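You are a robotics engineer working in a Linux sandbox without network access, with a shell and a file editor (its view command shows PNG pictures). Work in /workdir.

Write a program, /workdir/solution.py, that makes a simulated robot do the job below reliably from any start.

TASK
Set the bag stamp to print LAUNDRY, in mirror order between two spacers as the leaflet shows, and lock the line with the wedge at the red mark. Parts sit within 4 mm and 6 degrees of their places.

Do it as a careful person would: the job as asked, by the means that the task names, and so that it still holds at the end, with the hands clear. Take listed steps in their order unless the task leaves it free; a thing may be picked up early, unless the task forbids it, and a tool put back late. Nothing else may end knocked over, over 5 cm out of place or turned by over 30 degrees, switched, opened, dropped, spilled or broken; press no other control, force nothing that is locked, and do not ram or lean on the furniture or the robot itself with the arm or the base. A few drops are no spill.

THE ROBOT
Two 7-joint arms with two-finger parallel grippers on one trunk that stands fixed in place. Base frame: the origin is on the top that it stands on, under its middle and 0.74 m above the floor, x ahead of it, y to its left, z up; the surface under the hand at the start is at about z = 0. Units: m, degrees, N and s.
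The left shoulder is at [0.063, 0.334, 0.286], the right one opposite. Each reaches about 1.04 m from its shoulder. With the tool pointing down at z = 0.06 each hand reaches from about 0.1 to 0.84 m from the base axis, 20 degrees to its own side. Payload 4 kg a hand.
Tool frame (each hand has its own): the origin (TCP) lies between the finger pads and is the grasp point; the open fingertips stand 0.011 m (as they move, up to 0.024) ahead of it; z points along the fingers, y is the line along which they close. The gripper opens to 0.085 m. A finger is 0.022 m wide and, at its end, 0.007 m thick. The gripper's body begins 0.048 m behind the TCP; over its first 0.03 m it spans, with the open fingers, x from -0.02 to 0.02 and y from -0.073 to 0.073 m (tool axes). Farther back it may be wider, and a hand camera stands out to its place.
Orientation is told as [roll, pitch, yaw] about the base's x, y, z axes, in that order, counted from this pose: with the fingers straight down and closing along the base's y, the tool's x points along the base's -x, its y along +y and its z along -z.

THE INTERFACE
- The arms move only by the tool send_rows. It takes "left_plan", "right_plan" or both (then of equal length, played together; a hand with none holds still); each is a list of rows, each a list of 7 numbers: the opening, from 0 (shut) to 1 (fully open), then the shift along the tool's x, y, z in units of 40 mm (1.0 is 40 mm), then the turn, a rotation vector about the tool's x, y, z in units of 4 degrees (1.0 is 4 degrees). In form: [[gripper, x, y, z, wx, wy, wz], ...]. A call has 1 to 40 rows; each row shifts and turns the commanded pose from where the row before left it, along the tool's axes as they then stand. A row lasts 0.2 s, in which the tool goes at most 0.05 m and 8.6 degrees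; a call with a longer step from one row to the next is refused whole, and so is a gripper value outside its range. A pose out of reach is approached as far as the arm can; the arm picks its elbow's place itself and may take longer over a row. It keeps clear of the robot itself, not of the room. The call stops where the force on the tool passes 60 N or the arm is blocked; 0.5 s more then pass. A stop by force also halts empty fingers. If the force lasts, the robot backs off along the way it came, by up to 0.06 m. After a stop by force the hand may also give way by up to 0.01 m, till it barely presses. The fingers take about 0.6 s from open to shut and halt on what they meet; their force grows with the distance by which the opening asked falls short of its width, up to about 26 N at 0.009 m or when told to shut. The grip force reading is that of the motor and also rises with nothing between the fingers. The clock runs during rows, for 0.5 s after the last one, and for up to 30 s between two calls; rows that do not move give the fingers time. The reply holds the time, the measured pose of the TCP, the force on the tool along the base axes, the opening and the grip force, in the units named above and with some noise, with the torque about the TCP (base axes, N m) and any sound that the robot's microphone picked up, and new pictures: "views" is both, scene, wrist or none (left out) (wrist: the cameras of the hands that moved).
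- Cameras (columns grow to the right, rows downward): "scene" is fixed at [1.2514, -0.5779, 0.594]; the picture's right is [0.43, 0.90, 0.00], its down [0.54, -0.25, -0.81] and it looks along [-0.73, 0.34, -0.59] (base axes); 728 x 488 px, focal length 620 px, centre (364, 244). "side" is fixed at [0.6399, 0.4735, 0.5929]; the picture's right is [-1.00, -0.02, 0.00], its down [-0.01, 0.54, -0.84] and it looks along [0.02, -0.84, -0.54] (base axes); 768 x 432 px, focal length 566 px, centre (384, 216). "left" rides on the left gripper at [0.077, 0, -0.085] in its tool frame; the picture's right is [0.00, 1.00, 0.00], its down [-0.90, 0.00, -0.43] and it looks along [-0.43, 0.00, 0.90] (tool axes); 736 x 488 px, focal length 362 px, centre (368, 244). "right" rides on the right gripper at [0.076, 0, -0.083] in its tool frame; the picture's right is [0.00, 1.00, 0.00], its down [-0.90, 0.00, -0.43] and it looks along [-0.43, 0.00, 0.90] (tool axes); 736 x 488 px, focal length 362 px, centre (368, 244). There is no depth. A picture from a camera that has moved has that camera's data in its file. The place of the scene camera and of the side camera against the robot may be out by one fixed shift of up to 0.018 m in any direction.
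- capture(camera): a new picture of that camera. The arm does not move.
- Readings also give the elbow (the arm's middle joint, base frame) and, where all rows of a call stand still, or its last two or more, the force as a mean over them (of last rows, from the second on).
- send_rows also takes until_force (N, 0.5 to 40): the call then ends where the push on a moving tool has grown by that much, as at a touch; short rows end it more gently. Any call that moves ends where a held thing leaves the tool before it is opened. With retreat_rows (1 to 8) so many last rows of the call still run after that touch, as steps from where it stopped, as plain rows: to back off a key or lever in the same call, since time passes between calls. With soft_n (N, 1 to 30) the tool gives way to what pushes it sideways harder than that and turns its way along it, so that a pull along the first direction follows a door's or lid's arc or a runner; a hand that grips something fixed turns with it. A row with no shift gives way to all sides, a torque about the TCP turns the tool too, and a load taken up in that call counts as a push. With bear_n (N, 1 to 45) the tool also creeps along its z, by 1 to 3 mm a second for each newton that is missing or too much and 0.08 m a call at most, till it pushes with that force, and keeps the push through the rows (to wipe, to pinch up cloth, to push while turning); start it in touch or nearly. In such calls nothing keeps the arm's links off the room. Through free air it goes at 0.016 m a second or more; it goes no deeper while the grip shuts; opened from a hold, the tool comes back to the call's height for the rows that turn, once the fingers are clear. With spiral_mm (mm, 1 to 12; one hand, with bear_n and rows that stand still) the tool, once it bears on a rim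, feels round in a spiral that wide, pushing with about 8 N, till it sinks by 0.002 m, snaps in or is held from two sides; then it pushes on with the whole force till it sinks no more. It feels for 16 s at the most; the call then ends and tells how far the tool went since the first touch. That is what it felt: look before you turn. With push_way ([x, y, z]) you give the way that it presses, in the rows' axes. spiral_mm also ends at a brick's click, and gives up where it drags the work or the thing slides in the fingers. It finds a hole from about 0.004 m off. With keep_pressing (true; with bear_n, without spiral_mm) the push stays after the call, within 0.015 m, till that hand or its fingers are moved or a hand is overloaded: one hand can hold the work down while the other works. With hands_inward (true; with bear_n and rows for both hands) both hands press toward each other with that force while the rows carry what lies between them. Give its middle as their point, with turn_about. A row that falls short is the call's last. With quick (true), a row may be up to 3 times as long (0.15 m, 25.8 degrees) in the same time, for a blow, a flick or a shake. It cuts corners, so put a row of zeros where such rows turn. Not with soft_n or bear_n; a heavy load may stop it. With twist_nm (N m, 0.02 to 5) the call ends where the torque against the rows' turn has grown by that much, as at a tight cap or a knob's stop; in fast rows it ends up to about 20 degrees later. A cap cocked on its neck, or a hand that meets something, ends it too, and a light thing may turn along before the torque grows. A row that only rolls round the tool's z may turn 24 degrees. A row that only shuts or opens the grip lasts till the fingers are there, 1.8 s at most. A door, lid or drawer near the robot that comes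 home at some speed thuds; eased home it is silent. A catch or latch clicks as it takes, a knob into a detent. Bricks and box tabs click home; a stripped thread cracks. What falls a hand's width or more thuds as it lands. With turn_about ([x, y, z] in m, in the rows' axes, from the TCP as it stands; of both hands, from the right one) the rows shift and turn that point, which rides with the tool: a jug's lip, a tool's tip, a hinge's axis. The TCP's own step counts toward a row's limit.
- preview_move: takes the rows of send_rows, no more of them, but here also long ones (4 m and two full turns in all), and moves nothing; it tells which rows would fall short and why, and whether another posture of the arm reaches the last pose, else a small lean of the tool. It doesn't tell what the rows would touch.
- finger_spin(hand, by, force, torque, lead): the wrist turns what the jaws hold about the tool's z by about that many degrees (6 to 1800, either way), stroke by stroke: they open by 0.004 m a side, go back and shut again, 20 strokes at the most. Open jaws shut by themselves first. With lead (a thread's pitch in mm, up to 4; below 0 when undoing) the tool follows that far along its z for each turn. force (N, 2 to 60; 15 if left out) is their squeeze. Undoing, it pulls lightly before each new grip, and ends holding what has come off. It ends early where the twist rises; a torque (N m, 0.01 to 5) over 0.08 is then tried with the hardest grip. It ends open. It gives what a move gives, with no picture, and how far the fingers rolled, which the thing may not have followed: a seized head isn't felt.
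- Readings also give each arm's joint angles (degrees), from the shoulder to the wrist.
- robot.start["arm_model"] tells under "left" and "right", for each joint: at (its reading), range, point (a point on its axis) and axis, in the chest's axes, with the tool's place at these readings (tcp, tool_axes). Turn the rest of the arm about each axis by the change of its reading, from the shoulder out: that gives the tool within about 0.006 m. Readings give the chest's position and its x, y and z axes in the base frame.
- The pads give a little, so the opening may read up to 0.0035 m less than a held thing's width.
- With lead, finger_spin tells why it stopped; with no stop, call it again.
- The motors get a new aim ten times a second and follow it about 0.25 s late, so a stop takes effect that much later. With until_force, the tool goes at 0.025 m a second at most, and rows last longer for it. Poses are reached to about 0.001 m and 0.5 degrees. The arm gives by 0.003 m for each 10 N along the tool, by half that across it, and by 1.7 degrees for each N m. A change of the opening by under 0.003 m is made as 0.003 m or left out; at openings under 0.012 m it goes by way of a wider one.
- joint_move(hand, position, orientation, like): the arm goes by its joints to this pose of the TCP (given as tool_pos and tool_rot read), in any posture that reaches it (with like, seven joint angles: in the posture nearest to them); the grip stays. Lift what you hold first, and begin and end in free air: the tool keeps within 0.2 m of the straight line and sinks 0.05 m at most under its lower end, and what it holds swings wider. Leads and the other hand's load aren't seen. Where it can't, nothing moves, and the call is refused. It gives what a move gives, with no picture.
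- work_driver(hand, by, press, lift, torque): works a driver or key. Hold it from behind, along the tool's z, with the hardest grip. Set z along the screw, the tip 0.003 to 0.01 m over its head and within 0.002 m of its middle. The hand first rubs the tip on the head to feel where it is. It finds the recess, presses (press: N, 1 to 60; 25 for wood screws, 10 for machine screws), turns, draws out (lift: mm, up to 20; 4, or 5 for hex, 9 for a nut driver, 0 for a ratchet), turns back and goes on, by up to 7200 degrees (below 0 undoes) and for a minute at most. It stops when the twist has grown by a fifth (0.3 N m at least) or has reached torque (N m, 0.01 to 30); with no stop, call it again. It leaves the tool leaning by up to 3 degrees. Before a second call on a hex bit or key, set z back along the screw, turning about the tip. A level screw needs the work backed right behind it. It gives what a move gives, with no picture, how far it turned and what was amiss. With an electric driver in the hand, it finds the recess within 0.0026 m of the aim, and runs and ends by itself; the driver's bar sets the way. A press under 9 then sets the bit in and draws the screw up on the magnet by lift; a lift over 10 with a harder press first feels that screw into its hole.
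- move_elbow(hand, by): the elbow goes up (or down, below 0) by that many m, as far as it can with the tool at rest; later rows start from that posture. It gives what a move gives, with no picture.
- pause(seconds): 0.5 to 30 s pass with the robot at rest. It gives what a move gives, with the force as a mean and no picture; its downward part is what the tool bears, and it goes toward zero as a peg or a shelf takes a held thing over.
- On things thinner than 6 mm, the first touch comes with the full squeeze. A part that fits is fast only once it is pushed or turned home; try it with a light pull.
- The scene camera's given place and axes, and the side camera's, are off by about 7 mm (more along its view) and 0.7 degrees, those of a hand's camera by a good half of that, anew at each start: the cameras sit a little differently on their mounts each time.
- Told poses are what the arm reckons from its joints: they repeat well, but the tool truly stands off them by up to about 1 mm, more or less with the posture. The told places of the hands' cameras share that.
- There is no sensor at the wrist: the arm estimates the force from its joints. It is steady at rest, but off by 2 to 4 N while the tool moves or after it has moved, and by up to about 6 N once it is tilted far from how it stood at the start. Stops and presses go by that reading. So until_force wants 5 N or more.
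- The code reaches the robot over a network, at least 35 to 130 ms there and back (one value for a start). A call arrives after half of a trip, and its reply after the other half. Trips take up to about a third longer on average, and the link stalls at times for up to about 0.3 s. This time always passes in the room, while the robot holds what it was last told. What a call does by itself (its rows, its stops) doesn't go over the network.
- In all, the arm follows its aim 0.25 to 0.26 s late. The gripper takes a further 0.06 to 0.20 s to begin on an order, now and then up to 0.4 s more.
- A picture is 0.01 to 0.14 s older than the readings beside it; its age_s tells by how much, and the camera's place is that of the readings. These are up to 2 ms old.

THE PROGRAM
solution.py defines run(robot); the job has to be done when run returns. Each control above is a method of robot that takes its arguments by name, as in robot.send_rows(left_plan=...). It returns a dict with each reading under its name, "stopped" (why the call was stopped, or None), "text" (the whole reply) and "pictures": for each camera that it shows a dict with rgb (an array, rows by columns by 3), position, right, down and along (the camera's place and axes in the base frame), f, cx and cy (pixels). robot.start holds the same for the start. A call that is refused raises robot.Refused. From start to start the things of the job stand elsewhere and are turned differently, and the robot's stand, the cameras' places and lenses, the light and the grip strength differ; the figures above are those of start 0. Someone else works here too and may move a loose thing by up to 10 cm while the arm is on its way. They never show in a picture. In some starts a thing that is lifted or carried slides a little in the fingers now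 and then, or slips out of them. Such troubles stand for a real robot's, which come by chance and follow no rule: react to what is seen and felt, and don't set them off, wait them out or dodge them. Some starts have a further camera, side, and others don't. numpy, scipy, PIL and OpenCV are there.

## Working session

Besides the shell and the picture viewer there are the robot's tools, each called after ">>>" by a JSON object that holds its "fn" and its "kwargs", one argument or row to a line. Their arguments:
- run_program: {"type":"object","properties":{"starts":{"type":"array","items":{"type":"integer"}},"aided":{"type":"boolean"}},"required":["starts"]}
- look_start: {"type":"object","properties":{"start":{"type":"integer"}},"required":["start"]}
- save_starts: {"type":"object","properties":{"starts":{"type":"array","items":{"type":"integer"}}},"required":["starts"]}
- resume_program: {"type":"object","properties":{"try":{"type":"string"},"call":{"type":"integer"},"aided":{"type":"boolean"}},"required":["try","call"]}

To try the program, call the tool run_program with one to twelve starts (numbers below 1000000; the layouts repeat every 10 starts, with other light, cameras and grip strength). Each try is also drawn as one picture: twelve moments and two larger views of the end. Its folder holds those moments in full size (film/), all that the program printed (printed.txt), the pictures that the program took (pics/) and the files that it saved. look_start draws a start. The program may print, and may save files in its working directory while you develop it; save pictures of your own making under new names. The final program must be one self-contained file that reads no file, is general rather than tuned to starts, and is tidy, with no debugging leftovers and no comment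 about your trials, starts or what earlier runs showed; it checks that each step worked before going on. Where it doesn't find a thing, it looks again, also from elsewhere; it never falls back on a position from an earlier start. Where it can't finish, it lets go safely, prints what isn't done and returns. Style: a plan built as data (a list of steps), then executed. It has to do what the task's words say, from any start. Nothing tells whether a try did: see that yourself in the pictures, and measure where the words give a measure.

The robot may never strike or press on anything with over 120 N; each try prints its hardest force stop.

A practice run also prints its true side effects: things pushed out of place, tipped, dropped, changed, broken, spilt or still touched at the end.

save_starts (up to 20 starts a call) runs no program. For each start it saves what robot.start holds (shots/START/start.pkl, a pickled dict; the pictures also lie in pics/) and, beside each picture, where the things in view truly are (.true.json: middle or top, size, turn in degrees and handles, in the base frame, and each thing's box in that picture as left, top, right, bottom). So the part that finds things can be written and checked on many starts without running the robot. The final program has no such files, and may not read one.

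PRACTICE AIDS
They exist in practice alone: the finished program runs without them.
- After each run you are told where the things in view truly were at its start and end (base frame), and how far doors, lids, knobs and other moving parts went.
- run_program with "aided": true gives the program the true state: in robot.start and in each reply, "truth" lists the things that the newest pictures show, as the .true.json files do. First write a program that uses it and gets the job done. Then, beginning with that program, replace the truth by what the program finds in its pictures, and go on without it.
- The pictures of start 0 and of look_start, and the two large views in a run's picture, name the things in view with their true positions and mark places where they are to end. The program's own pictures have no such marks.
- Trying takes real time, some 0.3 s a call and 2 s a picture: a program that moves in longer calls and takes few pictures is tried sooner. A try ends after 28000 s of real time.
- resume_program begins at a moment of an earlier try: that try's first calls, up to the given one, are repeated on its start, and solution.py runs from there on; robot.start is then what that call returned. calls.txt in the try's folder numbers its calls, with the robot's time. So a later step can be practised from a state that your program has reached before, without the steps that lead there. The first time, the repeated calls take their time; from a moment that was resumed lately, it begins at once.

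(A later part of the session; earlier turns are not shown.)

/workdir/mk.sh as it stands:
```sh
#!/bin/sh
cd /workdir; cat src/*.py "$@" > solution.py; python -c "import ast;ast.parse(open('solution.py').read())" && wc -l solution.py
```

>>> {"fn": "run_program", "kwargs": {
  "starts": [300,301,302,303,304,305,306,307,308,309],
  "aided": false
}}

```text
start 300: the program ran to its end; ended at 483 s after 344 calls; force stops 0; side effects: none; picture: runs/018_start300/film.png
truly, at the start (base frame, m): stamp chase middle [0.55, -0.392, 0.011], turned -22.0 degrees; spacer block middle [0.477, -0.029, 0.011], turned 73.0 degrees; letter y block middle [0.77, -0.418, 0.014], turned -40.0 degrees; letter r block middle [0.71, -0.228, 0.014], turned -7.0 degrees; letter d block middle [0.359, -0.216, 0.014], turned -103.0 degrees; letter n block middle [0.843, -0.449, 0.014], turned 130.0 degrees; letter u block middle [0.451, -0.25, 0.014], turned 107.0 degrees; letter a block middle [0.423, -0.297, 0.014], turned 45.0 degrees; letter l block middle [0.807, -0.342, 0.014], turned -131.0 degrees; spacer block middle [0.462, -0.087, 0.011], turned 20.0 degrees; locking wedge middle [0.69, -0.344, 0.012], turned -141.0 degrees; leaflet middle [0.378, -0.549, 0.133], turned 131.0 degrees; letter p block middle [0.496, -0.149, 0.014], turned 135.0 degrees; letter t block middle [0.657, -0.31, 0.014], turned -45.0 degrees; leaflet middle [0.218, -0.743, 0.133], turned -45.0 degrees; letter v block middle [0.734, -0.281, 0.014], turned 135.0 degrees
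truly, at the end (base frame, m): stamp chase middle [0.55, -0.392, 0.011], turned -22.0 degrees; spacer block middle [0.622, -0.421, 0.021], turned -22.0 degrees; letter y block middle [0.485, -0.366, 0.024], turned -22.0 degrees; letter r block middle [0.506, -0.374, 0.024], turned -22.0 degrees; letter d block middle [0.525, -0.382, 0.024], turned -22.0 degrees; letter n block middle [0.545, -0.39, 0.024], turned 158.0 degrees; letter u block middle [0.566, -0.398, 0.024], turned -22.0 degrees; letter a block middle [0.588, -0.407, 0.024], turned -22.0 degrees; letter l block middle [0.607, -0.415, 0.024], turned -22.0 degrees; spacer block middle [0.467, -0.358, 0.021], turned -22.0 degrees; locking wedge middle [0.634, -0.426, 0.022], turned 158.0 degrees; letter t block middle [0.657, -0.31, 0.014], turned -45.0 degrees; letter v block middle [0.734, -0.281, 0.014], turned 135.0 degrees; leaflet middle [0.378, -0.549, 0.133], turned 131.0 degrees; letter p block middle [0.496, -0.149, 0.014], turned 135.0 degrees; teal t-shirt middle [0.126, 0.14, 0.025], its own corners (two of the hem, then the upper outer ends) [[0.145, 0.192, 0.006], [0.127, 0.133, 0.005], [0.059, 0.161, 0.004], [0.238, 0.09, 0.005]], the middle of its top edge [0.119, 0.083, 0.005], 22% lying open
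Looking again: the spacer is not where it was.
The stamp is set to print LAUNDRY and locked.

start 301: the program ran to its end; ended at 398 s after 286 calls; force stops 0; side effects: none; picture: runs/018_start301/film.png
truly, at the start (base frame, m): stamp chase middle [0.505, -0.309, 0.011], turned 113.0 degrees; spacer block middle [0.611, -0.165, 0.011], turned 62.0 degrees; letter y block middle [0.345, -0.208, 0.014], turned -121.0 degrees; letter r block middle [0.815, -0.471, 0.014], turned -31.0 degrees; letter d block middle [0.565, -0.099, 0.014], turned 168.0 degrees; letter n block middle [0.763, -0.333, 0.014], turned -26.0 degrees; letter u block middle [0.617, -0.232, 0.014], turned 16.0 degrees; letter a block middle [0.707, -0.391, 0.014], turned 24.0 degrees; letter l block middle [0.688, -0.497, 0.014], turned -16.0 degrees; spacer block middle [0.595, -0.438, 0.011], turned 4.0 degrees; locking wedge middle [0.415, -0.133, 0.012], turned 153.0 degrees; leaflet middle [0.355, -0.564, 0.133], turned 135.0 degrees; letter p block middle [0.496, -0.149, 0.014], turned 135.0 degrees; teal t-shirt middle [0.126, 0.14, 0.025], its own corners (two of the hem, then the upper outer ends) [[0.145, 0.192, 0.006], [0.127, 0.133, 0.005], [0.059, 0.161, 0.004], [0.238, 0.09, 0.005]], the middle of its top edge [0.119, 0.083, 0.005], 22% lying open; leaflet middle [0.219, -0.743, 0.133], turned -45.0 degrees
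truly, at the end (base frame, m): stamp chase middle [0.506, -0.309, 0.011], turned 113.0 degrees; spacer block middle [0.54, -0.391, 0.021], turned 113.0 degrees; letter y block middle [0.533, -0.373, 0.024], turned 113.0 degrees; letter r block middle [0.524, -0.353, 0.024], turned 113.0 degrees; letter d block middle [0.516, -0.334, 0.024], turned 113.0 degrees; letter n block middle [0.508, -0.314, 0.024], turned -67.0 degrees; letter u block middle [0.499, -0.293, 0.024], turned 113.0 degrees; letter a block middle [0.49, -0.272, 0.024], turned 113.0 degrees; letter l block middle [0.482, -0.252, 0.024], turned 113.0 degrees; spacer block middle [0.475, -0.238, 0.021], turned 113.0 degrees; locking wedge middle [0.47, -0.226, 0.022], turned 113.0 degrees; letter t block middle [0.657, -0.31, 0.014], turned -45.0 degrees; letter p block middle [0.496, -0.149, 0.014], turned 135.0 degrees; letter v block middle [0.734, -0.281, 0.014], turned 135.0 degrees; leaflet middle [0.355, -0.564, 0.133], turned 135.0 degrees; teal t-shirt middle [0.126, 0.14, 0.025], its own corners (two of the hem, then the upper outer ends) [[0.145, 0.192, 0.006], [0.127, 0.133, 0.005], [0.059, 0.161, 0.004], [0.238, 0.09, 0.005]], the middle of its top edge [0.119, 0.083, 0.005], 22% lying open
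The stamp is set to print LAUNDRY and locked.

start 302: the program ran to its end; ended at 580 s after 398 calls; force stops 0; side effects: none; picture: runs/018_start302/film.png
truly, at the start (base frame, m): stamp chase middle [0.438, -0.28, 0.011], turned -84.0 degrees; spacer block middle [0.516, -0.021, 0.011], turned -26.0 degrees; letter y block middle [0.676, -0.466, 0.014], turned 132.0 degrees; letter r block middle [0.819, -0.364, 0.014], turned 173.0 degrees; letter d block middle [0.324, -0.125, 0.014], turned -172.0 degrees; letter n block middle [0.797, -0.299, 0.014], turned -127.0 degrees; letter u block middle [0.434, -0.076, 0.014], turned -126.0 degrees; letter a block middle [0.534, -0.074, 0.014], turned 26.0 degrees; letter l block middle [0.723, -0.388, 0.014], turned -179.0 degrees; spacer block middle [0.603, -0.122, 0.011], turned -109.0 degrees; locking wedge middle [0.609, -0.183, 0.012], turned 70.0 degrees; leaflet middle [0.333, -0.527, 0.133], turned 129.0 degrees; letter p block middle [0.496, -0.149, 0.014], turned 135.0 degrees; teal t-shirt middle [0.126, 0.14, 0.025], its own corners (two of the hem, then the upper outer ends) [[0.145, 0.192, 0.006], [0.127, 0.133, 0.005], [0.059, 0.161, 0.004], [0.238, 0.09, 0.005]], the middle of its top edge [0.119, 0.083, 0.005], 22% lying open; letter t block middle [0.657, -0.31, 0.014], turned -45.0 degrees; leaflet middle [0.219, -0.743, 0.133], turned -45.0 degrees
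truly, at the end (base frame, m): stamp chase middle [0.438, -0.28, 0.011], turned -84.0 degrees; spacer block middle [0.447, -0.356, 0.021], turned 96.0 degrees; letter y block middle [0.431, -0.21, 0.024], turned -84.0 degrees; letter r block middle [0.433, -0.232, 0.024], turned -84.0 degrees; letter d block middle [0.436, -0.252, 0.024], turned -84.0 degrees; letter n block middle [0.438, -0.274, 0.024], turned -84.0 degrees; letter u block middle [0.44, -0.297, 0.024], turned -84.0 degrees; letter a block middle [0.443, -0.32, 0.024], turned -84.0 degrees; letter l block middle [0.445, -0.34, 0.024], turned -84.0 degrees; spacer block middle [0.429, -0.19, 0.021], turned -84.0 degrees; locking wedge middle [0.448, -0.37, 0.022], turned 96.0 degrees; letter p block middle [0.496, -0.149, 0.014], turned 135.0 degrees; leaflet middle [0.333, -0.527, 0.133], turned 129.0 degrees; letter t block middle [0.657, -0.31, 0.014], turned -45.0 degrees; letter v block middle [0.734, -0.281, 0.014], turned 135.0 degrees; teal t-shirt middle [0.126, 0.14, 0.025], its own corners (two of the hem, then the upper outer ends) [[0.145, 0.192, 0.006], [0.127, 0.133, 0.005], [0.059, 0.161, 0.004], [0.238, 0.09, 0.005]], the middle of its top edge [0.119, 0.083, 0.005], 22% lying open
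Looking again: the hand was stopped on its way, or lost what it held.
Looking again: the Y is not where it was.
Looking again: the hand was stopped on its way, or lost what it held.
Looking again: the hand was stopped on its way, or lost what it held.
The stamp is set to print LAUNDRY and locked.

start 303: the program ran to its end; ended at 463 s after 331 calls; force stops 0; side effects: none; picture: runs/018_start303/film.png
truly, at the start (base frame, m): stamp chase middle [0.469, -0.278, 0.011], turned 157.0 degrees; spacer block middle [0.513, -0.048, 0.011], turned 134.0 degrees; letter y block middle [0.399, -0.119, 0.014], turned -169.0 degrees; letter r block middle [0.798, -0.299, 0.014], turned 117.0 degrees; letter d block middle [0.638, -0.133, 0.014], turned 68.0 degrees; letter n block middle [0.72, -0.405, 0.014], turned 57.0 degrees; letter u block middle [0.477, 0.013, 0.014], turned -150.0 degrees; letter a block middle [0.635, -0.365, 0.014], turned -60.0 degrees; letter l block middle [0.674, -0.19, 0.014], turned -28.0 degrees; spacer block middle [0.485, -0.085, 0.011], turned -140.0 degrees; locking wedge middle [0.567, -0.388, 0.012], turned 128.0 degrees; leaflet middle [0.378, -0.51, 0.133], turned 126.0 degrees; letter p block middle [0.496, -0.149, 0.014], turned 135.0 degrees; teal t-shirt middle [0.126, 0.14, 0.025], its own corners (two of the hem, then the upper outer ends) [[0.145, 0.192, 0.006], [0.127, 0.133, 0.005], [0.059, 0.161, 0.004], [0.238, 0.09, 0.005]], the middle of its top edge [0.119, 0.083, 0.005], 22% lying open; letter t block middle [0.657, -0.31, 0.014], turned -45.0 degrees; leaflet middle [0.218, -0.743, 0.133], turned -45.0 degrees
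truly, at the end (base frame, m): stamp chase middle [0.469, -0.278, 0.011], turned 157.0 degrees; spacer block middle [0.398, -0.248, 0.021], turned 157.0 degrees; letter y block middle [0.534, -0.306, 0.024], turned 157.0 degrees; letter r block middle [0.514, -0.296, 0.024], turned 157.0 degrees; letter d block middle [0.495, -0.288, 0.024], turned 157.0 degrees; letter n block middle [0.474, -0.28, 0.024], turned 157.0 degrees; letter u block middle [0.454, -0.271, 0.024], turned 157.0 degrees; letter a block middle [0.432, -0.262, 0.024], turned 157.0 degrees; letter l block middle [0.413, -0.254, 0.024], turned 157.0 degrees; spacer block middle [0.552, -0.313, 0.021], turned 157.0 degrees; locking wedge middle [0.386, -0.243, 0.022], turned 158.0 degrees; letter p block middle [0.496, -0.149, 0.014], turned 135.0 degrees; leaflet middle [0.378, -0.51, 0.133], turned 126.0 degrees; letter t block middle [0.657, -0.31, 0.014], turned -45.0 degrees; letter v block middle [0.734, -0.281, 0.014], turned 135.0 degrees; teal t-shirt middle [0.126, 0.14, 0.025], its own corners (two of the hem, then the upper outer ends) [[0.145, 0.192, 0.006], [0.127, 0.133, 0.005], [0.059, 0.161, 0.004], [0.238, 0.09, 0.005]], the middle of its top edge [0.119, 0.083, 0.005], 22% lying open
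Looking again: the hand was stopped on its way, or lost what it held.
Looking again: the A is not where it was.
The stamp is set to print LAUNDRY and locked.

start 304: the program ran to its end; ended at 544 s after 384 calls; force stops 0; side effects: none; picture: runs/018_start304/film.png
truly, at the start (base frame, m): stamp chase middle [0.487, -0.29, 0.011], turned -58.0 degrees; spacer block middle [0.621, -0.132, 0.011], turned -34.0 degrees; letter y block middle [0.679, -0.441, 0.014], turned -25.0 degrees; letter r block middle [0.773, -0.247, 0.014], turned -138.0 degrees; letter d block middle [0.519, -0.077, 0.014], turned 86.0 degrees; letter n block middle [0.643, -0.395, 0.014], turned 45.0 degrees; letter u block middle [0.376, -0.182, 0.014], turned 63.0 degrees; letter a block middle [0.697, -0.382, 0.014], turned 26.0 degrees; letter l block middle [0.767, -0.412, 0.014], turned 96.0 degrees; spacer block middle [0.349, -0.131, 0.011], turned -4.0 degrees; locking wedge middle [0.579, -0.413, 0.012], turned 7.0 degrees; leaflet middle [0.376, -0.5, 0.133], turned 139.0 degrees; letter p block middle [0.496, -0.149, 0.014], turned 135.0 degrees; letter t block middle [0.657, -0.31, 0.014], turned -45.0 degrees; teal t-shirt middle [0.126, 0.14, 0.025], its own corners (two of the hem, then the upper outer ends) [[0.145, 0.192, 0.006], [0.127, 0.133, 0.005], [0.059, 0.161, 0.004], [0.238, 0.09, 0.005]], the middle of its top edge [0.119, 0.083, 0.005], 22% lying open; leaflet middle [0.219, -0.743, 0.133], turned -45.0 degrees
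truly, at the end (base frame, m): stamp chase middle [0.487, -0.29, 0.011], turned -58.0 degrees; spacer block middle [0.527, -0.356, 0.021], turned -58.0 degrees; letter y block middle [0.45, -0.23, 0.024], turned -58.0 degrees; letter r block middle [0.461, -0.25, 0.024], turned -58.0 degrees; letter d block middle [0.473, -0.267, 0.024], turned -58.0 degrees; letter n block middle [0.484, -0.286, 0.024], turned 122.0 degrees; letter u block middle [0.496, -0.305, 0.024], turned -58.0 degrees; letter a block middle [0.508, -0.324, 0.024], turned -58.0 degrees; letter l block middle [0.519, -0.342, 0.024], turned -58.0 degrees; spacer block middle [0.44, -0.214, 0.021], turned -58.0 degrees; locking wedge middle [0.534, -0.367, 0.022], turned -58.0 degrees; letter p block middle [0.496, -0.149, 0.014], turned 135.0 degrees; letter t block middle [0.657, -0.31, 0.014], turned -45.0 degrees; leaflet middle [0.376, -0.5, 0.133], turned 139.0 degrees; letter v block middle [0.734, -0.281, 0.014], turned 135.0 degrees; teal t-shirt middle [0.126, 0.14, 0.025], its own corners (two of the hem, then the upper outer ends) [[0.145, 0.192, 0.006], [0.127, 0.133, 0.005], [0.059, 0.161, 0.004], [0.238, 0.09, 0.005]], the middle of its top edge [0.119, 0.083, 0.005], 22% lying open
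Looking again: the spacer met something above the chase.
Looking again: the hand was stopped on its way, or lost what it held.
The stamp is set to print LAUNDRY and locked.

start 305: the program ran to its end; ended at 533 s after 373 calls; force stops 0; side effects: none; picture: runs/018_start305/film.png
truly, at the start (base frame, m): stamp chase middle [0.467, -0.316, 0.011], turned 163.0 degrees; spacer block middle [0.363, -0.08, 0.011], turned 73.0 degrees; letter y block middle [0.46, -0.115, 0.014], turned -23.0 degrees; letter r block middle [0.898, -0.458, 0.014], turned 47.0 degrees; letter d block middle [0.445, -0.033, 0.014], turned -125.0 degrees; letter n block middle [0.688, -0.362, 0.014], turned 88.0 degrees; letter u block middle [0.502, -0.085, 0.014], turned 68.0 degrees; letter a block middle [0.608, -0.124, 0.014], turned 134.0 degrees; letter l block middle [0.754, -0.497, 0.014], turned 35.0 degrees; spacer block middle [0.796, -0.309, 0.011], turned -13.0 degrees; locking wedge middle [0.326, -0.245, 0.012], turned 55.0 degrees; leaflet middle [0.371, -0.55, 0.133], turned 143.0 degrees; letter p block middle [0.496, -0.149, 0.014], turned 135.0 degrees; letter t block middle [0.657, -0.31, 0.014], turned -45.0 degrees; letter v block middle [0.734, -0.281, 0.014], turned 135.0 degrees; leaflet middle [0.218, -0.743, 0.133], turned -45.0 degrees
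truly, at the end (base frame, m): stamp chase middle [0.467, -0.316, 0.011], turned 163.0 degrees; spacer block middle [0.553, -0.342, 0.021], turned -17.0 degrees; letter y block middle [0.534, -0.337, 0.024], turned 163.0 degrees; letter r block middle [0.513, -0.33, 0.024], turned 163.0 degrees; letter d block middle [0.493, -0.324, 0.024], turned 163.0 degrees; letter n block middle [0.472, -0.317, 0.024], turned 163.0 degrees; letter u block middle [0.451, -0.311, 0.024], turned 163.0 degrees; letter a block middle [0.429, -0.304, 0.024], turned 163.0 degrees; letter l block middle [0.409, -0.297, 0.024], turned 163.0 degrees; spacer block middle [0.393, -0.293, 0.021], turned -17.0 degrees; locking wedge middle [0.381, -0.289, 0.022], turned -18.0 degrees; leaflet middle [0.371, -0.55, 0.133], turned 143.0 degrees; letter p block middle [0.491, -0.145, 0.014], turned 139.0 degrees; letter t block middle [0.657, -0.31, 0.014], turned -45.0 degrees; letter v block middle [0.734, -0.281, 0.014], turned 135.0 degrees; teal t-shirt middle [0.126, 0.14, 0.025], its own corners (two of the hem, then the upper outer ends) [[0.145, 0.192, 0.006], [0.127, 0.133, 0.005], [0.059, 0.161, 0.004], [0.238, 0.09, 0.005]], the middle of its top edge [0.119, 0.083, 0.005], 22% lying open
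The stamp is set to print LAUNDRY and locked.

start 306: the program ran to its end; ended at 403 s after 284 calls; force stops 0; side effects: none; picture: runs/018_start306/film.png
truly, at the start (base frame, m): stamp chase middle [0.481, -0.325, 0.011], turned -84.0 degrees; spacer block middle [0.349, -0.253, 0.011], turned 154.0 degrees; letter y block middle [0.811, -0.45, 0.014], turned -140.0 degrees; letter r block middle [0.676, -0.382, 0.014], turned -6.0 degrees; letter d block middle [0.392, -0.136, 0.014], turned -121.0 degrees; letter n block middle [0.591, -0.433, 0.014], turned -127.0 degrees; letter u block middle [0.64, -0.214, 0.014], turned -64.0 degrees; letter a block middle [0.684, -0.17, 0.014], turned 12.0 degrees; letter l block middle [0.698, -0.446, 0.014], turned 89.0 degrees; spacer block middle [0.453, -0.057, 0.011], turned 23.0 degrees; locking wedge middle [0.569, -0.091, 0.012], turned 20.0 degrees; leaflet middle [0.364, -0.538, 0.133], turned 134.0 degrees; letter p block middle [0.496, -0.149, 0.014], turned 135.0 degrees; leaflet middle [0.219, -0.743, 0.133], turned -45.0 degrees; teal t-shirt middle [0.126, 0.14, 0.025], its own corners (two of the hem, then the upper outer ends) [[0.145, 0.192, 0.006], [0.127, 0.133, 0.005], [0.059, 0.161, 0.004], [0.238, 0.09, 0.005]], the middle of its top edge [0.119, 0.083, 0.005], 22% lying open; letter t block middle [0.657, -0.31, 0.014], turned -45.0 degrees
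truly, at the end (base frame, m): stamp chase middle [0.481, -0.325, 0.011], turned -84.0 degrees; spacer block middle [0.489, -0.402, 0.021], turned 95.0 degrees; letter y block middle [0.474, -0.255, 0.024], turned -84.0 degrees; letter r block middle [0.476, -0.277, 0.024], turned -84.0 degrees; letter d block middle [0.478, -0.297, 0.024], turned -84.0 degrees; letter n block middle [0.48, -0.319, 0.024], turned -84.0 degrees; letter u block middle [0.482, -0.342, 0.024], turned -84.0 degrees; letter a block middle [0.485, -0.365, 0.024], turned -84.0 degrees; letter l block middle [0.487, -0.385, 0.024], turned -84.0 degrees; spacer block middle [0.472, -0.235, 0.021], turned -84.0 degrees; locking wedge middle [0.49, -0.416, 0.022], turned 96.0 degrees; leaflet middle [0.364, -0.538, 0.133], turned 134.0 degrees; letter t block middle [0.657, -0.31, 0.014], turned -45.0 degrees; letter p block middle [0.496, -0.149, 0.014], turned 135.0 degrees; letter v block middle [0.734, -0.281, 0.014], turned 135.0 degrees; teal t-shirt middle [0.126, 0.14, 0.025], its own corners (two of the hem, then the upper outer ends) [[0.145, 0.192, 0.006], [0.127, 0.133, 0.005], [0.059, 0.161, 0.004], [0.238, 0.09, 0.005]], the middle of its top edge [0.119, 0.083, 0.005], 22% lying open
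The stamp is set to print LAUNDRY and locked.

start 307: the program ran to its end; ended at 391 s after 271 calls; force stops 0; side effects: none; picture: runs/018_start307/film.png
truly, at the start (base frame, m): stamp chase middle [0.505, -0.331, 0.011], turned 146.0 degrees; spacer block middle [0.541, -0.057, 0.011], turned 94.0 degrees; letter y block middle [0.652, -0.223, 0.014], turned -176.0 degrees; letter r block middle [0.724, -0.236, 0.014], turned 132.0 degrees; letter d block middle [0.385, -0.147, 0.014], turned 11.0 degrees; letter n block middle [0.716, -0.403, 0.014], turned 104.0 degrees; letter u block middle [0.597, -0.162, 0.014], turned 29.0 degrees; letter a block middle [0.615, -0.291, 0.014], turned 123.0 degrees; letter l block middle [0.559, -0.115, 0.014], turned 33.0 degrees; spacer block middle [0.3, -0.189, 0.011], turned 79.0 degrees; locking wedge middle [0.42, -0.056, 0.012], turned 126.0 degrees; leaflet middle [0.404, -0.548, 0.133], turned 139.0 degrees; letter p block middle [0.496, -0.149, 0.014], turned 135.0 degrees; letter t block middle [0.657, -0.31, 0.014], turned -45.0 degrees; letter v block middle [0.734, -0.281, 0.014], turned 135.0 degrees
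truly, at the end (base frame, m): stamp chase middle [0.505, -0.331, 0.011], turned 146.0 degrees; spacer block middle [0.58, -0.381, 0.021], turned -34.0 degrees; letter y block middle [0.564, -0.37, 0.024], turned 146.0 degrees; letter r block middle [0.545, -0.358, 0.024], turned 146.0 degrees; letter d block middle [0.528, -0.346, 0.024], turned 146.0 degrees; letter n block middle [0.51, -0.334, 0.024], turned 146.0 degrees; letter u block middle [0.491, -0.322, 0.024], turned 146.0 degrees; letter a block middle [0.472, -0.309, 0.024], turned 146.0 degrees; letter l block middle [0.454, -0.298, 0.024], turned 146.0 degrees; spacer block middle [0.441, -0.288, 0.021], turned 146.0 degrees; locking wedge middle [0.43, -0.281, 0.022], turned 146.0 degrees; letter t block middle [0.657, -0.31, 0.014], turned -45.0 degrees; letter p block middle [0.496, -0.149, 0.014], turned 135.0 degrees; leaflet middle [0.404, -0.548, 0.133], turned 139.0 degrees; letter v block middle [0.734, -0.281, 0.014], turned 135.0 degrees; teal t-shirt middle [0.126, 0.14, 0.025], its own corners (two of the hem, then the upper outer ends) [[0.145, 0.192, 0.006], [0.127, 0.133, 0.005], [0.059, 0.161, 0.004], [0.238, 0.09, 0.005]], the middle of its top edge [0.119, 0.083, 0.005], 22% lying open
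The stamp is set to print LAUNDRY and locked.

start 308: the program ran to its end; ended at 438 s after 310 calls; force stops 0; side effects: none; picture: runs/018_start308/film.png
truly, at the start (base frame, m): stamp chase middle [0.509, -0.321, 0.011], turned 152.0 degrees; spacer block middle [0.546, -0.16, 0.011], turned -82.0 degrees; letter y block middle [0.595, -0.261, 0.014], turned 103.0 degrees; letter r block middle [0.753, -0.368, 0.014], turned -114.0 degrees; letter d block middle [0.396, -0.097, 0.014], turned -69.0 degrees; letter n block middle [0.63, -0.42, 0.014], turned -75.0 degrees; letter u block middle [0.51, -0.007, 0.014], turned -143.0 degrees; letter a block middle [0.361, -0.181, 0.014], turned -48.0 degrees; letter l block middle [0.878, -0.432, 0.014], turned 177.0 degrees; spacer block middle [0.701, -0.338, 0.011], turned 97.0 degrees; locking wedge middle [0.615, -0.109, 0.012], turned -50.0 degrees; leaflet middle [0.392, -0.529, 0.133], turned 147.0 degrees; letter p block middle [0.496, -0.149, 0.014], turned 135.0 degrees; letter t block middle [0.657, -0.31, 0.014], turned -45.0 degrees; letter v block middle [0.734, -0.281, 0.014], turned 135.0 degrees
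truly, at the end (base frame, m): stamp chase middle [0.509, -0.321, 0.011], turned 152.0 degrees; spacer block middle [0.441, -0.284, 0.021], turned 152.0 degrees; letter y block middle [0.571, -0.354, 0.024], turned 152.0 degrees; letter r block middle [0.552, -0.343, 0.024], turned 152.0 degrees; letter d block middle [0.534, -0.333, 0.024], turned 152.0 degrees; letter n block middle [0.514, -0.323, 0.024], turned -28.0 degrees; letter u block middle [0.494, -0.313, 0.024], turned 152.0 degrees; letter a block middle [0.474, -0.302, 0.024], turned 152.0 degrees; letter l block middle [0.455, -0.292, 0.024], turned 152.0 degrees; spacer block middle [0.589, -0.363, 0.021], turned 152.0 degrees; locking wedge middle [0.43, -0.279, 0.022], turned -28.0 degrees; letter p block middle [0.496, -0.149, 0.014], turned 135.0 degrees; letter t block middle [0.657, -0.31, 0.014], turned -45.0 degrees; leaflet middle [0.392, -0.529, 0.133], turned 147.0 degrees; letter v block middle [0.734, -0.281, 0.014], turned 135.0 degrees; teal t-shirt middle [0.126, 0.14, 0.025], its own corners (two of the hem, then the upper outer ends) [[0.145, 0.192, 0.006], [0.127, 0.133, 0.005], [0.059, 0.161, 0.004], [0.238, 0.09, 0.005]], the middle of its top edge [0.119, 0.083, 0.005], 22% lying open
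Looking again: the hand was stopped on its way, or lost what it held.
The stamp is set to print LAUNDRY and locked.

start 309: the program ran to its end; ended at 572 s after 370 calls; force stops 0; side effects: none; picture: runs/018_start309/film.png
truly, at the start (base frame, m): stamp chase middle [0.506, -0.294, 0.011], turned 135.0 degrees; spacer block middle [0.416, -0.128, 0.011], turned 0.0 degrees; letter y block middle [0.632, -0.435, 0.014], turned -67.0 degrees; letter r block middle [0.666, -0.384, 0.014], turned -167.0 degrees; letter d block middle [0.473, -0.102, 0.014], turned 58.0 degrees; letter n block middle [0.757, -0.343, 0.014], turned -76.0 degrees; letter u block middle [0.347, -0.134, 0.014], turned -11.0 degrees; letter a block middle [0.601, -0.274, 0.014], turned 166.0 degrees; letter l block middle [0.656, -0.179, 0.014], turned -3.0 degrees; spacer block middle [0.475, -0.023, 0.011], turned 33.0 degrees; locking wedge middle [0.614, -0.2, 0.012], turned 32.0 degrees; leaflet middle [0.395, -0.494, 0.133], turned 143.0 degrees; letter p block middle [0.496, -0.149, 0.014], turned 135.0 degrees; letter t block middle [0.657, -0.31, 0.014], turned -45.0 degrees; leaflet middle [0.218, -0.743, 0.133], turned -45.0 degrees; letter v block middle [0.734, -0.281, 0.014], turned 135.0 degrees
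truly, at the end (base frame, m): stamp chase middle [0.506, -0.294, 0.011], turned 135.0 degrees; spacer block middle [0.452, -0.239, 0.021], turned -45.0 degrees; letter y block middle [0.556, -0.344, 0.024], turned 135.0 degrees; letter r block middle [0.54, -0.328, 0.024], turned 135.0 degrees; letter d block middle [0.526, -0.314, 0.024], turned 135.0 degrees; letter n block middle [0.51, -0.298, 0.024], turned -45.0 degrees; letter u block middle [0.494, -0.282, 0.024], turned 135.0 degrees; letter a block middle [0.478, -0.265, 0.024], turned 135.0 degrees; letter l block middle [0.464, -0.25, 0.024], turned 135.0 degrees; spacer block middle [0.57, -0.358, 0.021], turned -45.0 degrees; locking wedge middle [0.442, -0.229, 0.022], turned 135.0 degrees; letter p block middle [0.496, -0.149, 0.014], turned 135.0 degrees; letter t block middle [0.657, -0.31, 0.014], turned -45.0 degrees; leaflet middle [0.395, -0.494, 0.133], turned 143.0 degrees; letter v block middle [0.734, -0.281, 0.014], turned 135.0 degrees; teal t-shirt middle [0.126, 0.14, 0.025], its own corners (two of the hem, then the upper outer ends) [[0.145, 0.192, 0.006], [0.127, 0.133, 0.005], [0.059, 0.161, 0.004], [0.238, 0.09, 0.005]], the middle of its top edge [0.119, 0.083, 0.005], 22% lying open
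The stamp is set to print LAUNDRY and locked.
```

```bash
cd /workdir && cp solution.py good_v1.py && ls runs/018_start305 runs/018_start305/pics | head -30; cat runs/018_start305/printed.txt; head -5 runs/018_start305/calls.txt; ls runs/018_start305/pics | wc -l; ls runs/018_start305/film
```

```text
runs/018_start305:
calls.txt
film
film.png
pics
printed.txt
solution.py

runs/018_start305/pics:
000_left.json
000_left.png
000_right.json
000_right.png
000_scene.json
000_scene.png
000_side.json
000_side.png
007_right.json
007_right.png
010_right.json
010_right.png
014_right.json
014_right.png
019_right.json
019_right.png
022_right.json
022_right.png
026_right.json
026_right.png
030_right.json
The stamp is set to print LAUNDRY and locked.
1 0.8 s send_rows
2 1.6 s send_rows
3 4.7 s send_rows
4 7.7 s send_rows
5 8.4 s send_rows
158
00_0s.png
01_25s.png
02_73s.png
03_98s.png
04_126s.png
05_163s.png
06_195s.png
07_244s.png
08_307s.png
09_382s.png
10_448s.png
11_533s.png
```

View /workdir/runs/018_start305/film.png

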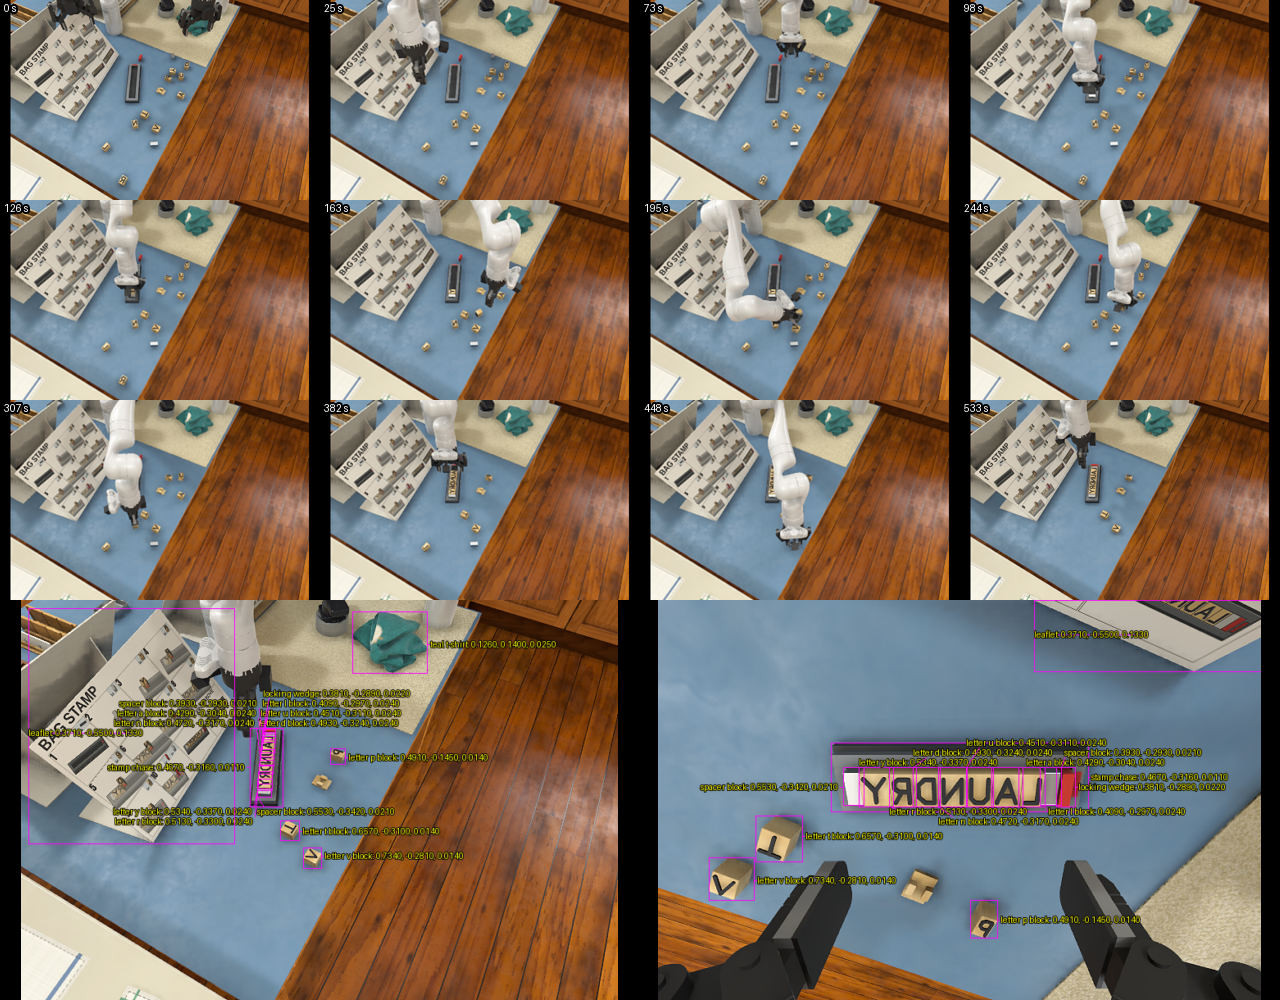

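```bash
cd /workdir && cat mont.py; cat runs/018_start305/pics/030_right.json; ls runs/018_start305/pics/*_right.png | xargs -n1 basename | tr '\n' ' '; grep -n -E "^(1[0-4][0-9]|[5-9][0-9]) " runs/018_start305/calls.txt | cut -d: -f2 | tr '\n' ';'
```

```text
import sys
from PIL import Image, ImageDraw
def mont(files,out,cols=2,scale=1.0,labels=True):
    ims=[Image.open(f).convert('RGB') for f in files]
    w=max(i.width for i in ims);h=max(i.height for i in ims)
    w=int(w*scale);h=int(h*scale)
    rows=(len(ims)+cols-1)//cols
    M=Image.new('RGB',(w*cols,h*rows))
    for k,i in enumerate(ims):
        i=i.resize((int(i.width*scale),int(i.height*scale)),Image.LANCZOS)
        if labels: ImageDraw.Draw(i).text((3,3),files[k][-40:],fill=(255,255,0))
        M.paste(i,((k%cols)*w,(k//cols)*h))
    M.save(out)
if __name__=='__main__':
    mont(sys.argv[4:],sys.argv[1],int(sys.argv[2]),float(sys.argv[3]))
{"position": [0.3806, -0.2297, 0.2146], "right": [0.7135, 0.7006, 0.0019], "down": [0.6314, -0.644, 0.432], "along": [0.304, -0.307, -0.9019], "f": 361.9, "cx": 368.0, "cy": 244.0, "age_s": 0.037}000_right.png 007_right.png 010_right.png 014_right.png 019_right.png 022_right.png 026_right.png 030_right.png 033_right.png 037_right.png 040_right.png 045_right.png 054_right.png 057_right.png 067_right.png 072_right.png 082_right.png 085_right.png 094_right.png 099_right.png 107_right.png 113_right.png 116_right.png 120_right.png 123_right.png 128_right.png 135_right.png 144_right.png 151_right.png 154_right.png 158_right.png 162_right.png 166_right.png 173_right.png 180_right.png 183_right.png 191_right.png 194_right.png 203_right.png 206_right.png 214_right.png 217_right.png 225_right.png 229_right.png 236_right.png 239_right.png 248_right.png 251_right.png 259_right.png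 262_right.png 270_right.png 273_right.png 281_right.png 284_right.png 293_right.png 297_right.png 304_right.png 311_right.png 316_right.png 325_right.png 328_right.png 336_right.png 339_right.png 347_right.png 353_right.png 356_right.png 364_right.png 367_right.png 375_right.png 378_right.png 381_right.png 389_right.png 392_right.png 399_right.png 406_right.png 410_right.png 50 93.8 s send_rows;51 95.0 s send_rows;52 96.8 s send_rows;53 98.0 s send_rows;54 99.4 s send_rows;55 100.2 s send_rows;56 100.2 s capture;57 103.3 s send_rows;58 106.2 s send_rows;59 107.0 s send_rows;60 107.0 s capture;61 107.9 s send_rows;62 110.2 s send_rows;63 111.4 s send_rows;64 112.9 s send_rows;65 115.9 s send_rows;66 118.9 s send_rows;67 119.7 s send_rows;68 119.7 s capture;69 122.2 s send_rows;70 122.9 s send_rows;71 122.9 s capture;72 125.0 s send_rows;73 126.3 s send_rows;74 127.5 s send_rows;75 128.8 s send_rows;76 130.0 s send_rows;77 131.5 s send_rows;78 132.2 s send_rows;79 132.3 s capture;80 136.0 s send_rows;81 138.4 s send_rows;82 139.2 s send_rows;83 139.2 s capture;84 140.1 s send_rows;85 142.4 s send_rows;86 143.4 s send_rows;87 144.9 s send_rows;88 149.1 s send_rows;89 149.9 s send_rows;90 149.9 s capture;91 153.7 s send_rows;92 154.8 s send_rows;93 156.0 s send_rows;94 156.7 s send_rows;95 156.8 s capture;96 159.4 s send_rows;97 160.2 s send_rows;98 160.2 s capture;99 163.2 s send_rows;100 164.0 s send_rows;101 164.1 s capture;102 167.1 s send_rows;103 167.9 s send_rows;104 167.9 s capture;105 170.9 s send_rows;106 172.7 s move_elbow;107 173.4 s send_rows;108 173.4 s capture;109 184.0 s send_rows;110 186.9 s send_rows;111 189.3 s send_rows;112 191.0 s move_elbow;113 191.7 s send_rows;114 191.8 s capture;115 192.6 s send_rows;116 194.9 s send_rows;117 196.0 s send_rows;118 197.6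 s send_rows;119 199.8 s send_rows;120 202.0 s send_rows;121 202.8 s send_rows;122 202.8 s capture;123 206.9 s send_rows;124 207.8 s send_rows;125 209.0 s send_rows;126 211.6 s send_rows;127 212.3 s send_rows;128 212.3 s capture;129 215.3 s send_rows;130 216.1 s send_rows;131 216.1 s capture;132 219.1 s send_rows;133 219.8 s send_rows;134 219.9 s capture;135 223.1 s send_rows;136 224.8 s move_elbow;137 225.6 s send_rows;138 225.6 s capture;139 231.5 s send_rows;140 232.2 s send_rows;141 232.3 s capture;142 233.1 s send_rows;143 235.5 s send_rows;144 236.6 s send_rows;145 238.2 s send_rows;146 239.7 s send_rows;147 240.5 s send_rows;148 240.5 s capture;149 243.9 s send_rows;
```

```bash
cd /workdir && P=runs/018_start305/pics; python mont.py v/m305.png 3 0.66 $P/099_right.png $P/107_right.png $P/113_right.png $P/116_right.png $P/120_right.png $P/123_right.png $P/128_right.png $P/135_right.png $P/144_right.png $P/151_right.png $P/154_right.png $P/158_right.png
```

```text
(no output)
```

View /workdir/v/m305.png

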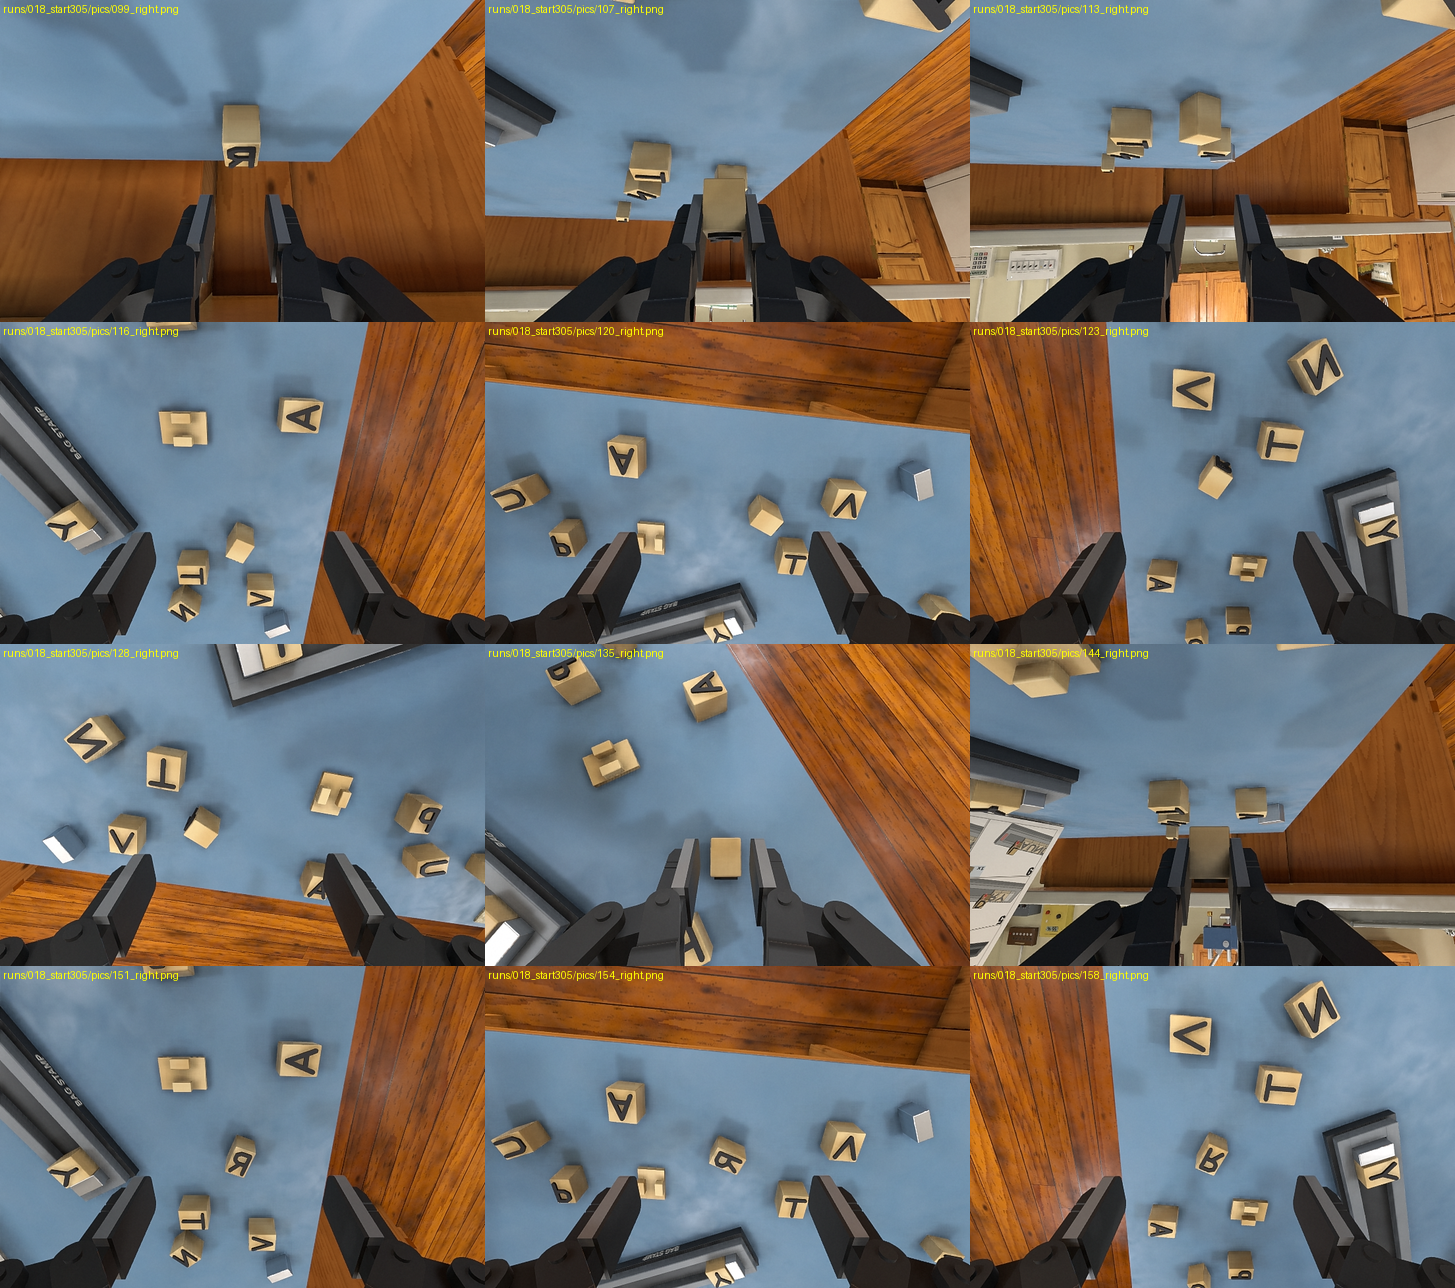

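```bash
cd /workdir && P=runs/018_start305/pics; for n in 099 107 113 135 144; do cat $P/${n}_right.json; echo; done; sed -n 1,60p dv.py; python mont.py v/m305b.png 2 1 $P/099_right.png $P/107_right.png
```

```text
{"position": [0.8081, -0.3765, 0.0866], "right": [0.6784, 0.7346, 0.0007], "down": [0.3028, -0.2806, 0.9109], "along": [0.6693, -0.6178, -0.4128], "f": 361.9, "cx": 368.0, "cy": 244.0, "age_s": 0.05}
{"position": [0.5395, -0.152, 0.1004], "right": [0.5705, 0.8214, -0.0007], "down": [0.3401, -0.2355, 0.9104], "along": [0.7476, -0.5196, -0.4137], "f": 361.9, "cx": 368.0, "cy": 244.0, "age_s": 0.024}
{"position": [0.5345, -0.1498, 0.0747], "right": [0.5612, 0.8277, -0.004], "down": [0.1346, -0.0865, 0.9871], "along": [0.8167, -0.5544, -0.1599], "f": 361.9, "cx": 368.0, "cy": 244.0, "age_s": 0.051}
{"position": [0.6685, -0.2576, 0.1892], "right": [0.9504, 0.311, -0.0013], "down": [0.301, -0.9208, -0.248], "along": [-0.0784, 0.2354, -0.9687], "f": 361.9, "cx": 368.0, "cy": 244.0, "age_s": 0.037}
{"position": [0.5633, -0.1151, 0.0795], "right": [0.8109, 0.5853, 0.0017], "down": [0.1462, -0.2053, 0.9677], "along": [0.5668, -0.7844, -0.252], "f": 361.9, "cx": 368.0, "cy": 244.0, "age_s": 0.028}
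"""offline helpers"""
import pickle,cv2,numpy as np,importlib,sys,glob
def build():
    src=''.join(open(f).read() for f in sorted(glob.glob('/workdir/src/*.py')))
    open('/workdir/core.py','w').write(src)
build()
from core import *
import core
def draw(view,things,scale=1,grip=False,color=(0,255,0)):
    im=cv2.resize(view.rgb,None,fx=scale,fy=scale,interpolation=cv2.INTER_CUBIC)
    if grip:
        g=np.stack(np.meshgrid(np.arange(0,736,3),np.arange(0,488,3)),-1).reshape(-1,2)
        P=apply(view.pose,np.c_[(g-view.centre)/view.focal,np.ones(len(g))]*300)
        for u in g[~view.shows(P)]: im[int(u[1]*scale),int(u[0]*scale)]=(255,0,255)
    for t in things:
        i,px,n=view.edges(t,things)
        if not len(i): continue
        o=view.find_edges(px,n,t.shape.cues[i],2)
        for p,e,nn in zip(px,o,n):
            c=color if abs(e)<1.2 else (255,0,0)
            q=tuple(np.round(((p+.5)*scale-.5)*16).astype(int))
            cv2.circle(im,q,16 if scale>1 else 8,c,-1,cv2.LINE_AA,4)
    return im
def save(ims,f,cols=2):
    h=max(i.shape[0] for i in ims);w=max(i.shape[1] for i in ims)
    M=np.zeros((h*((len(ims)+cols-1)//cols),w*cols,3),np.uint8)
    for k,i in enumerate(ims): M[k//cols*h:k//cols*h+i.shape[0],k%cols*w:k%cols*w+i.shape[1]]=i
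    cv2.imwrite(f,M[...,::-1])
def load(run,mount=None):
    """views by call number"""
    start,log=pickle.load(open(glob.glob(f'/workdir/runs/{run}*/rec.pkl')[0],'rb'))
    last=start;out={}
    tool=frame(1000*np.array(last['right_tool_pos']),Rotation.from_euler('xyz',last['right_tool_rot'],degrees=True).as_matrix())@POINTING_DOWN
    mount=mount or Camera(inv(tool)@told_camera(start['pictures']['right']))
    for n,(name,kw,r) in enumerate(log,1):
        if 't' in r: last=r
        if 'right' in r['pictures']:
            p=dict(r['pictures']['right']);p['rgb']=cv2.imdecode(p['png'],1)
            tool=frame(1000*np.array(last['right_tool_pos']),Rotation.from_euler('xyz',last['right_tool_rot'],degrees=True).as_matrix())@POINTING_DOWN
            out[n]=View(p,mount,1000*last['right_grip_width']);out[n].truth=r.get('truth');out[n].n=n
    return out,start,log
def truths(truth):
    out = []
    for t in truth:
        n = t['name'].split()
        k = n[1].upper() if n[0] == 'letter' else {'spacer': 'spacer', 'locking': 'wedge', 'stamp': 'chase'}.get(n[0])
        if k and k in SHAPES: out.append(Thing(k, standing(t['centre'][0] * 1000, t['centre'][1] * 1000, t['yaw'])))
    return out
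def alltruth(V):
    d={}
    for v in V.values():
        for t in v.truth or []: d[(t['name'],tuple(t['centre']))]=t
    return list(d.values())
SURV=(0,2,3,4,5,6,7,8,11,15)
def fmt(p,n=1): return np.round(p,n).tolist()
def loadrun(run):
    V,st,log=load(run); snap=pickle.load(open(glob.glob(f'/workdir/runs/{run}*/snap.pkl')[0],'rb'))
    cam=next(iter(V.values())).camera; cam.error,cam.table_warmth=snap[-1][-2:]
    return V,st,log,snap
def crop(view,things,pt,size=500,scale=2):
```

View /workdir/v/m305b.png

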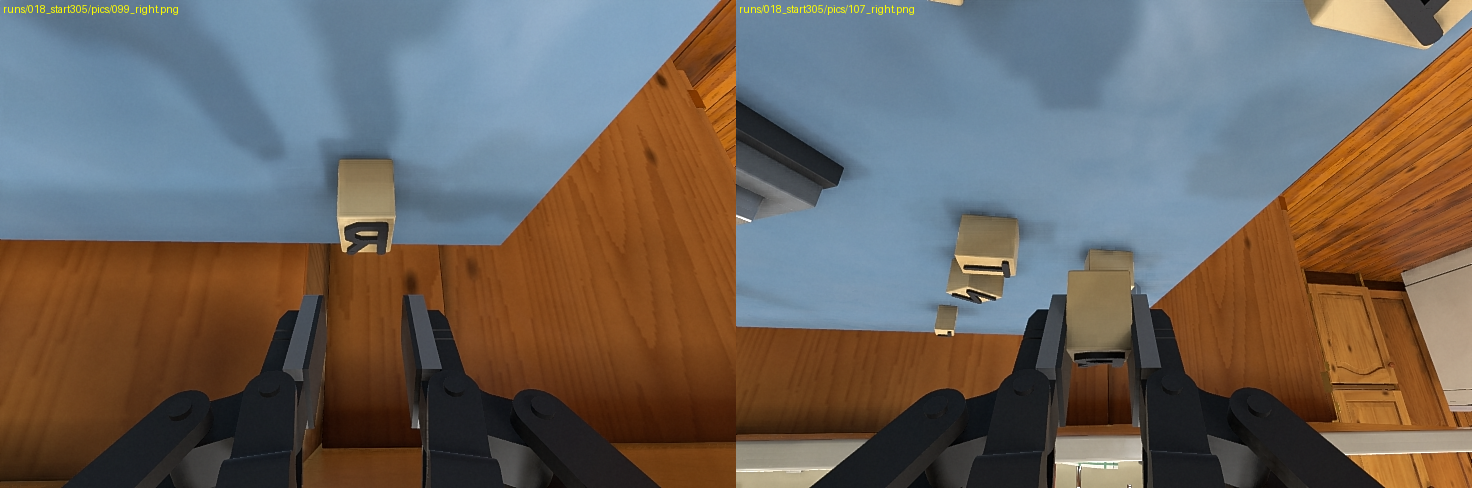

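```bash
cd /workdir && ./mk.sh hooks.py
```

```text
1860 solution.py
```

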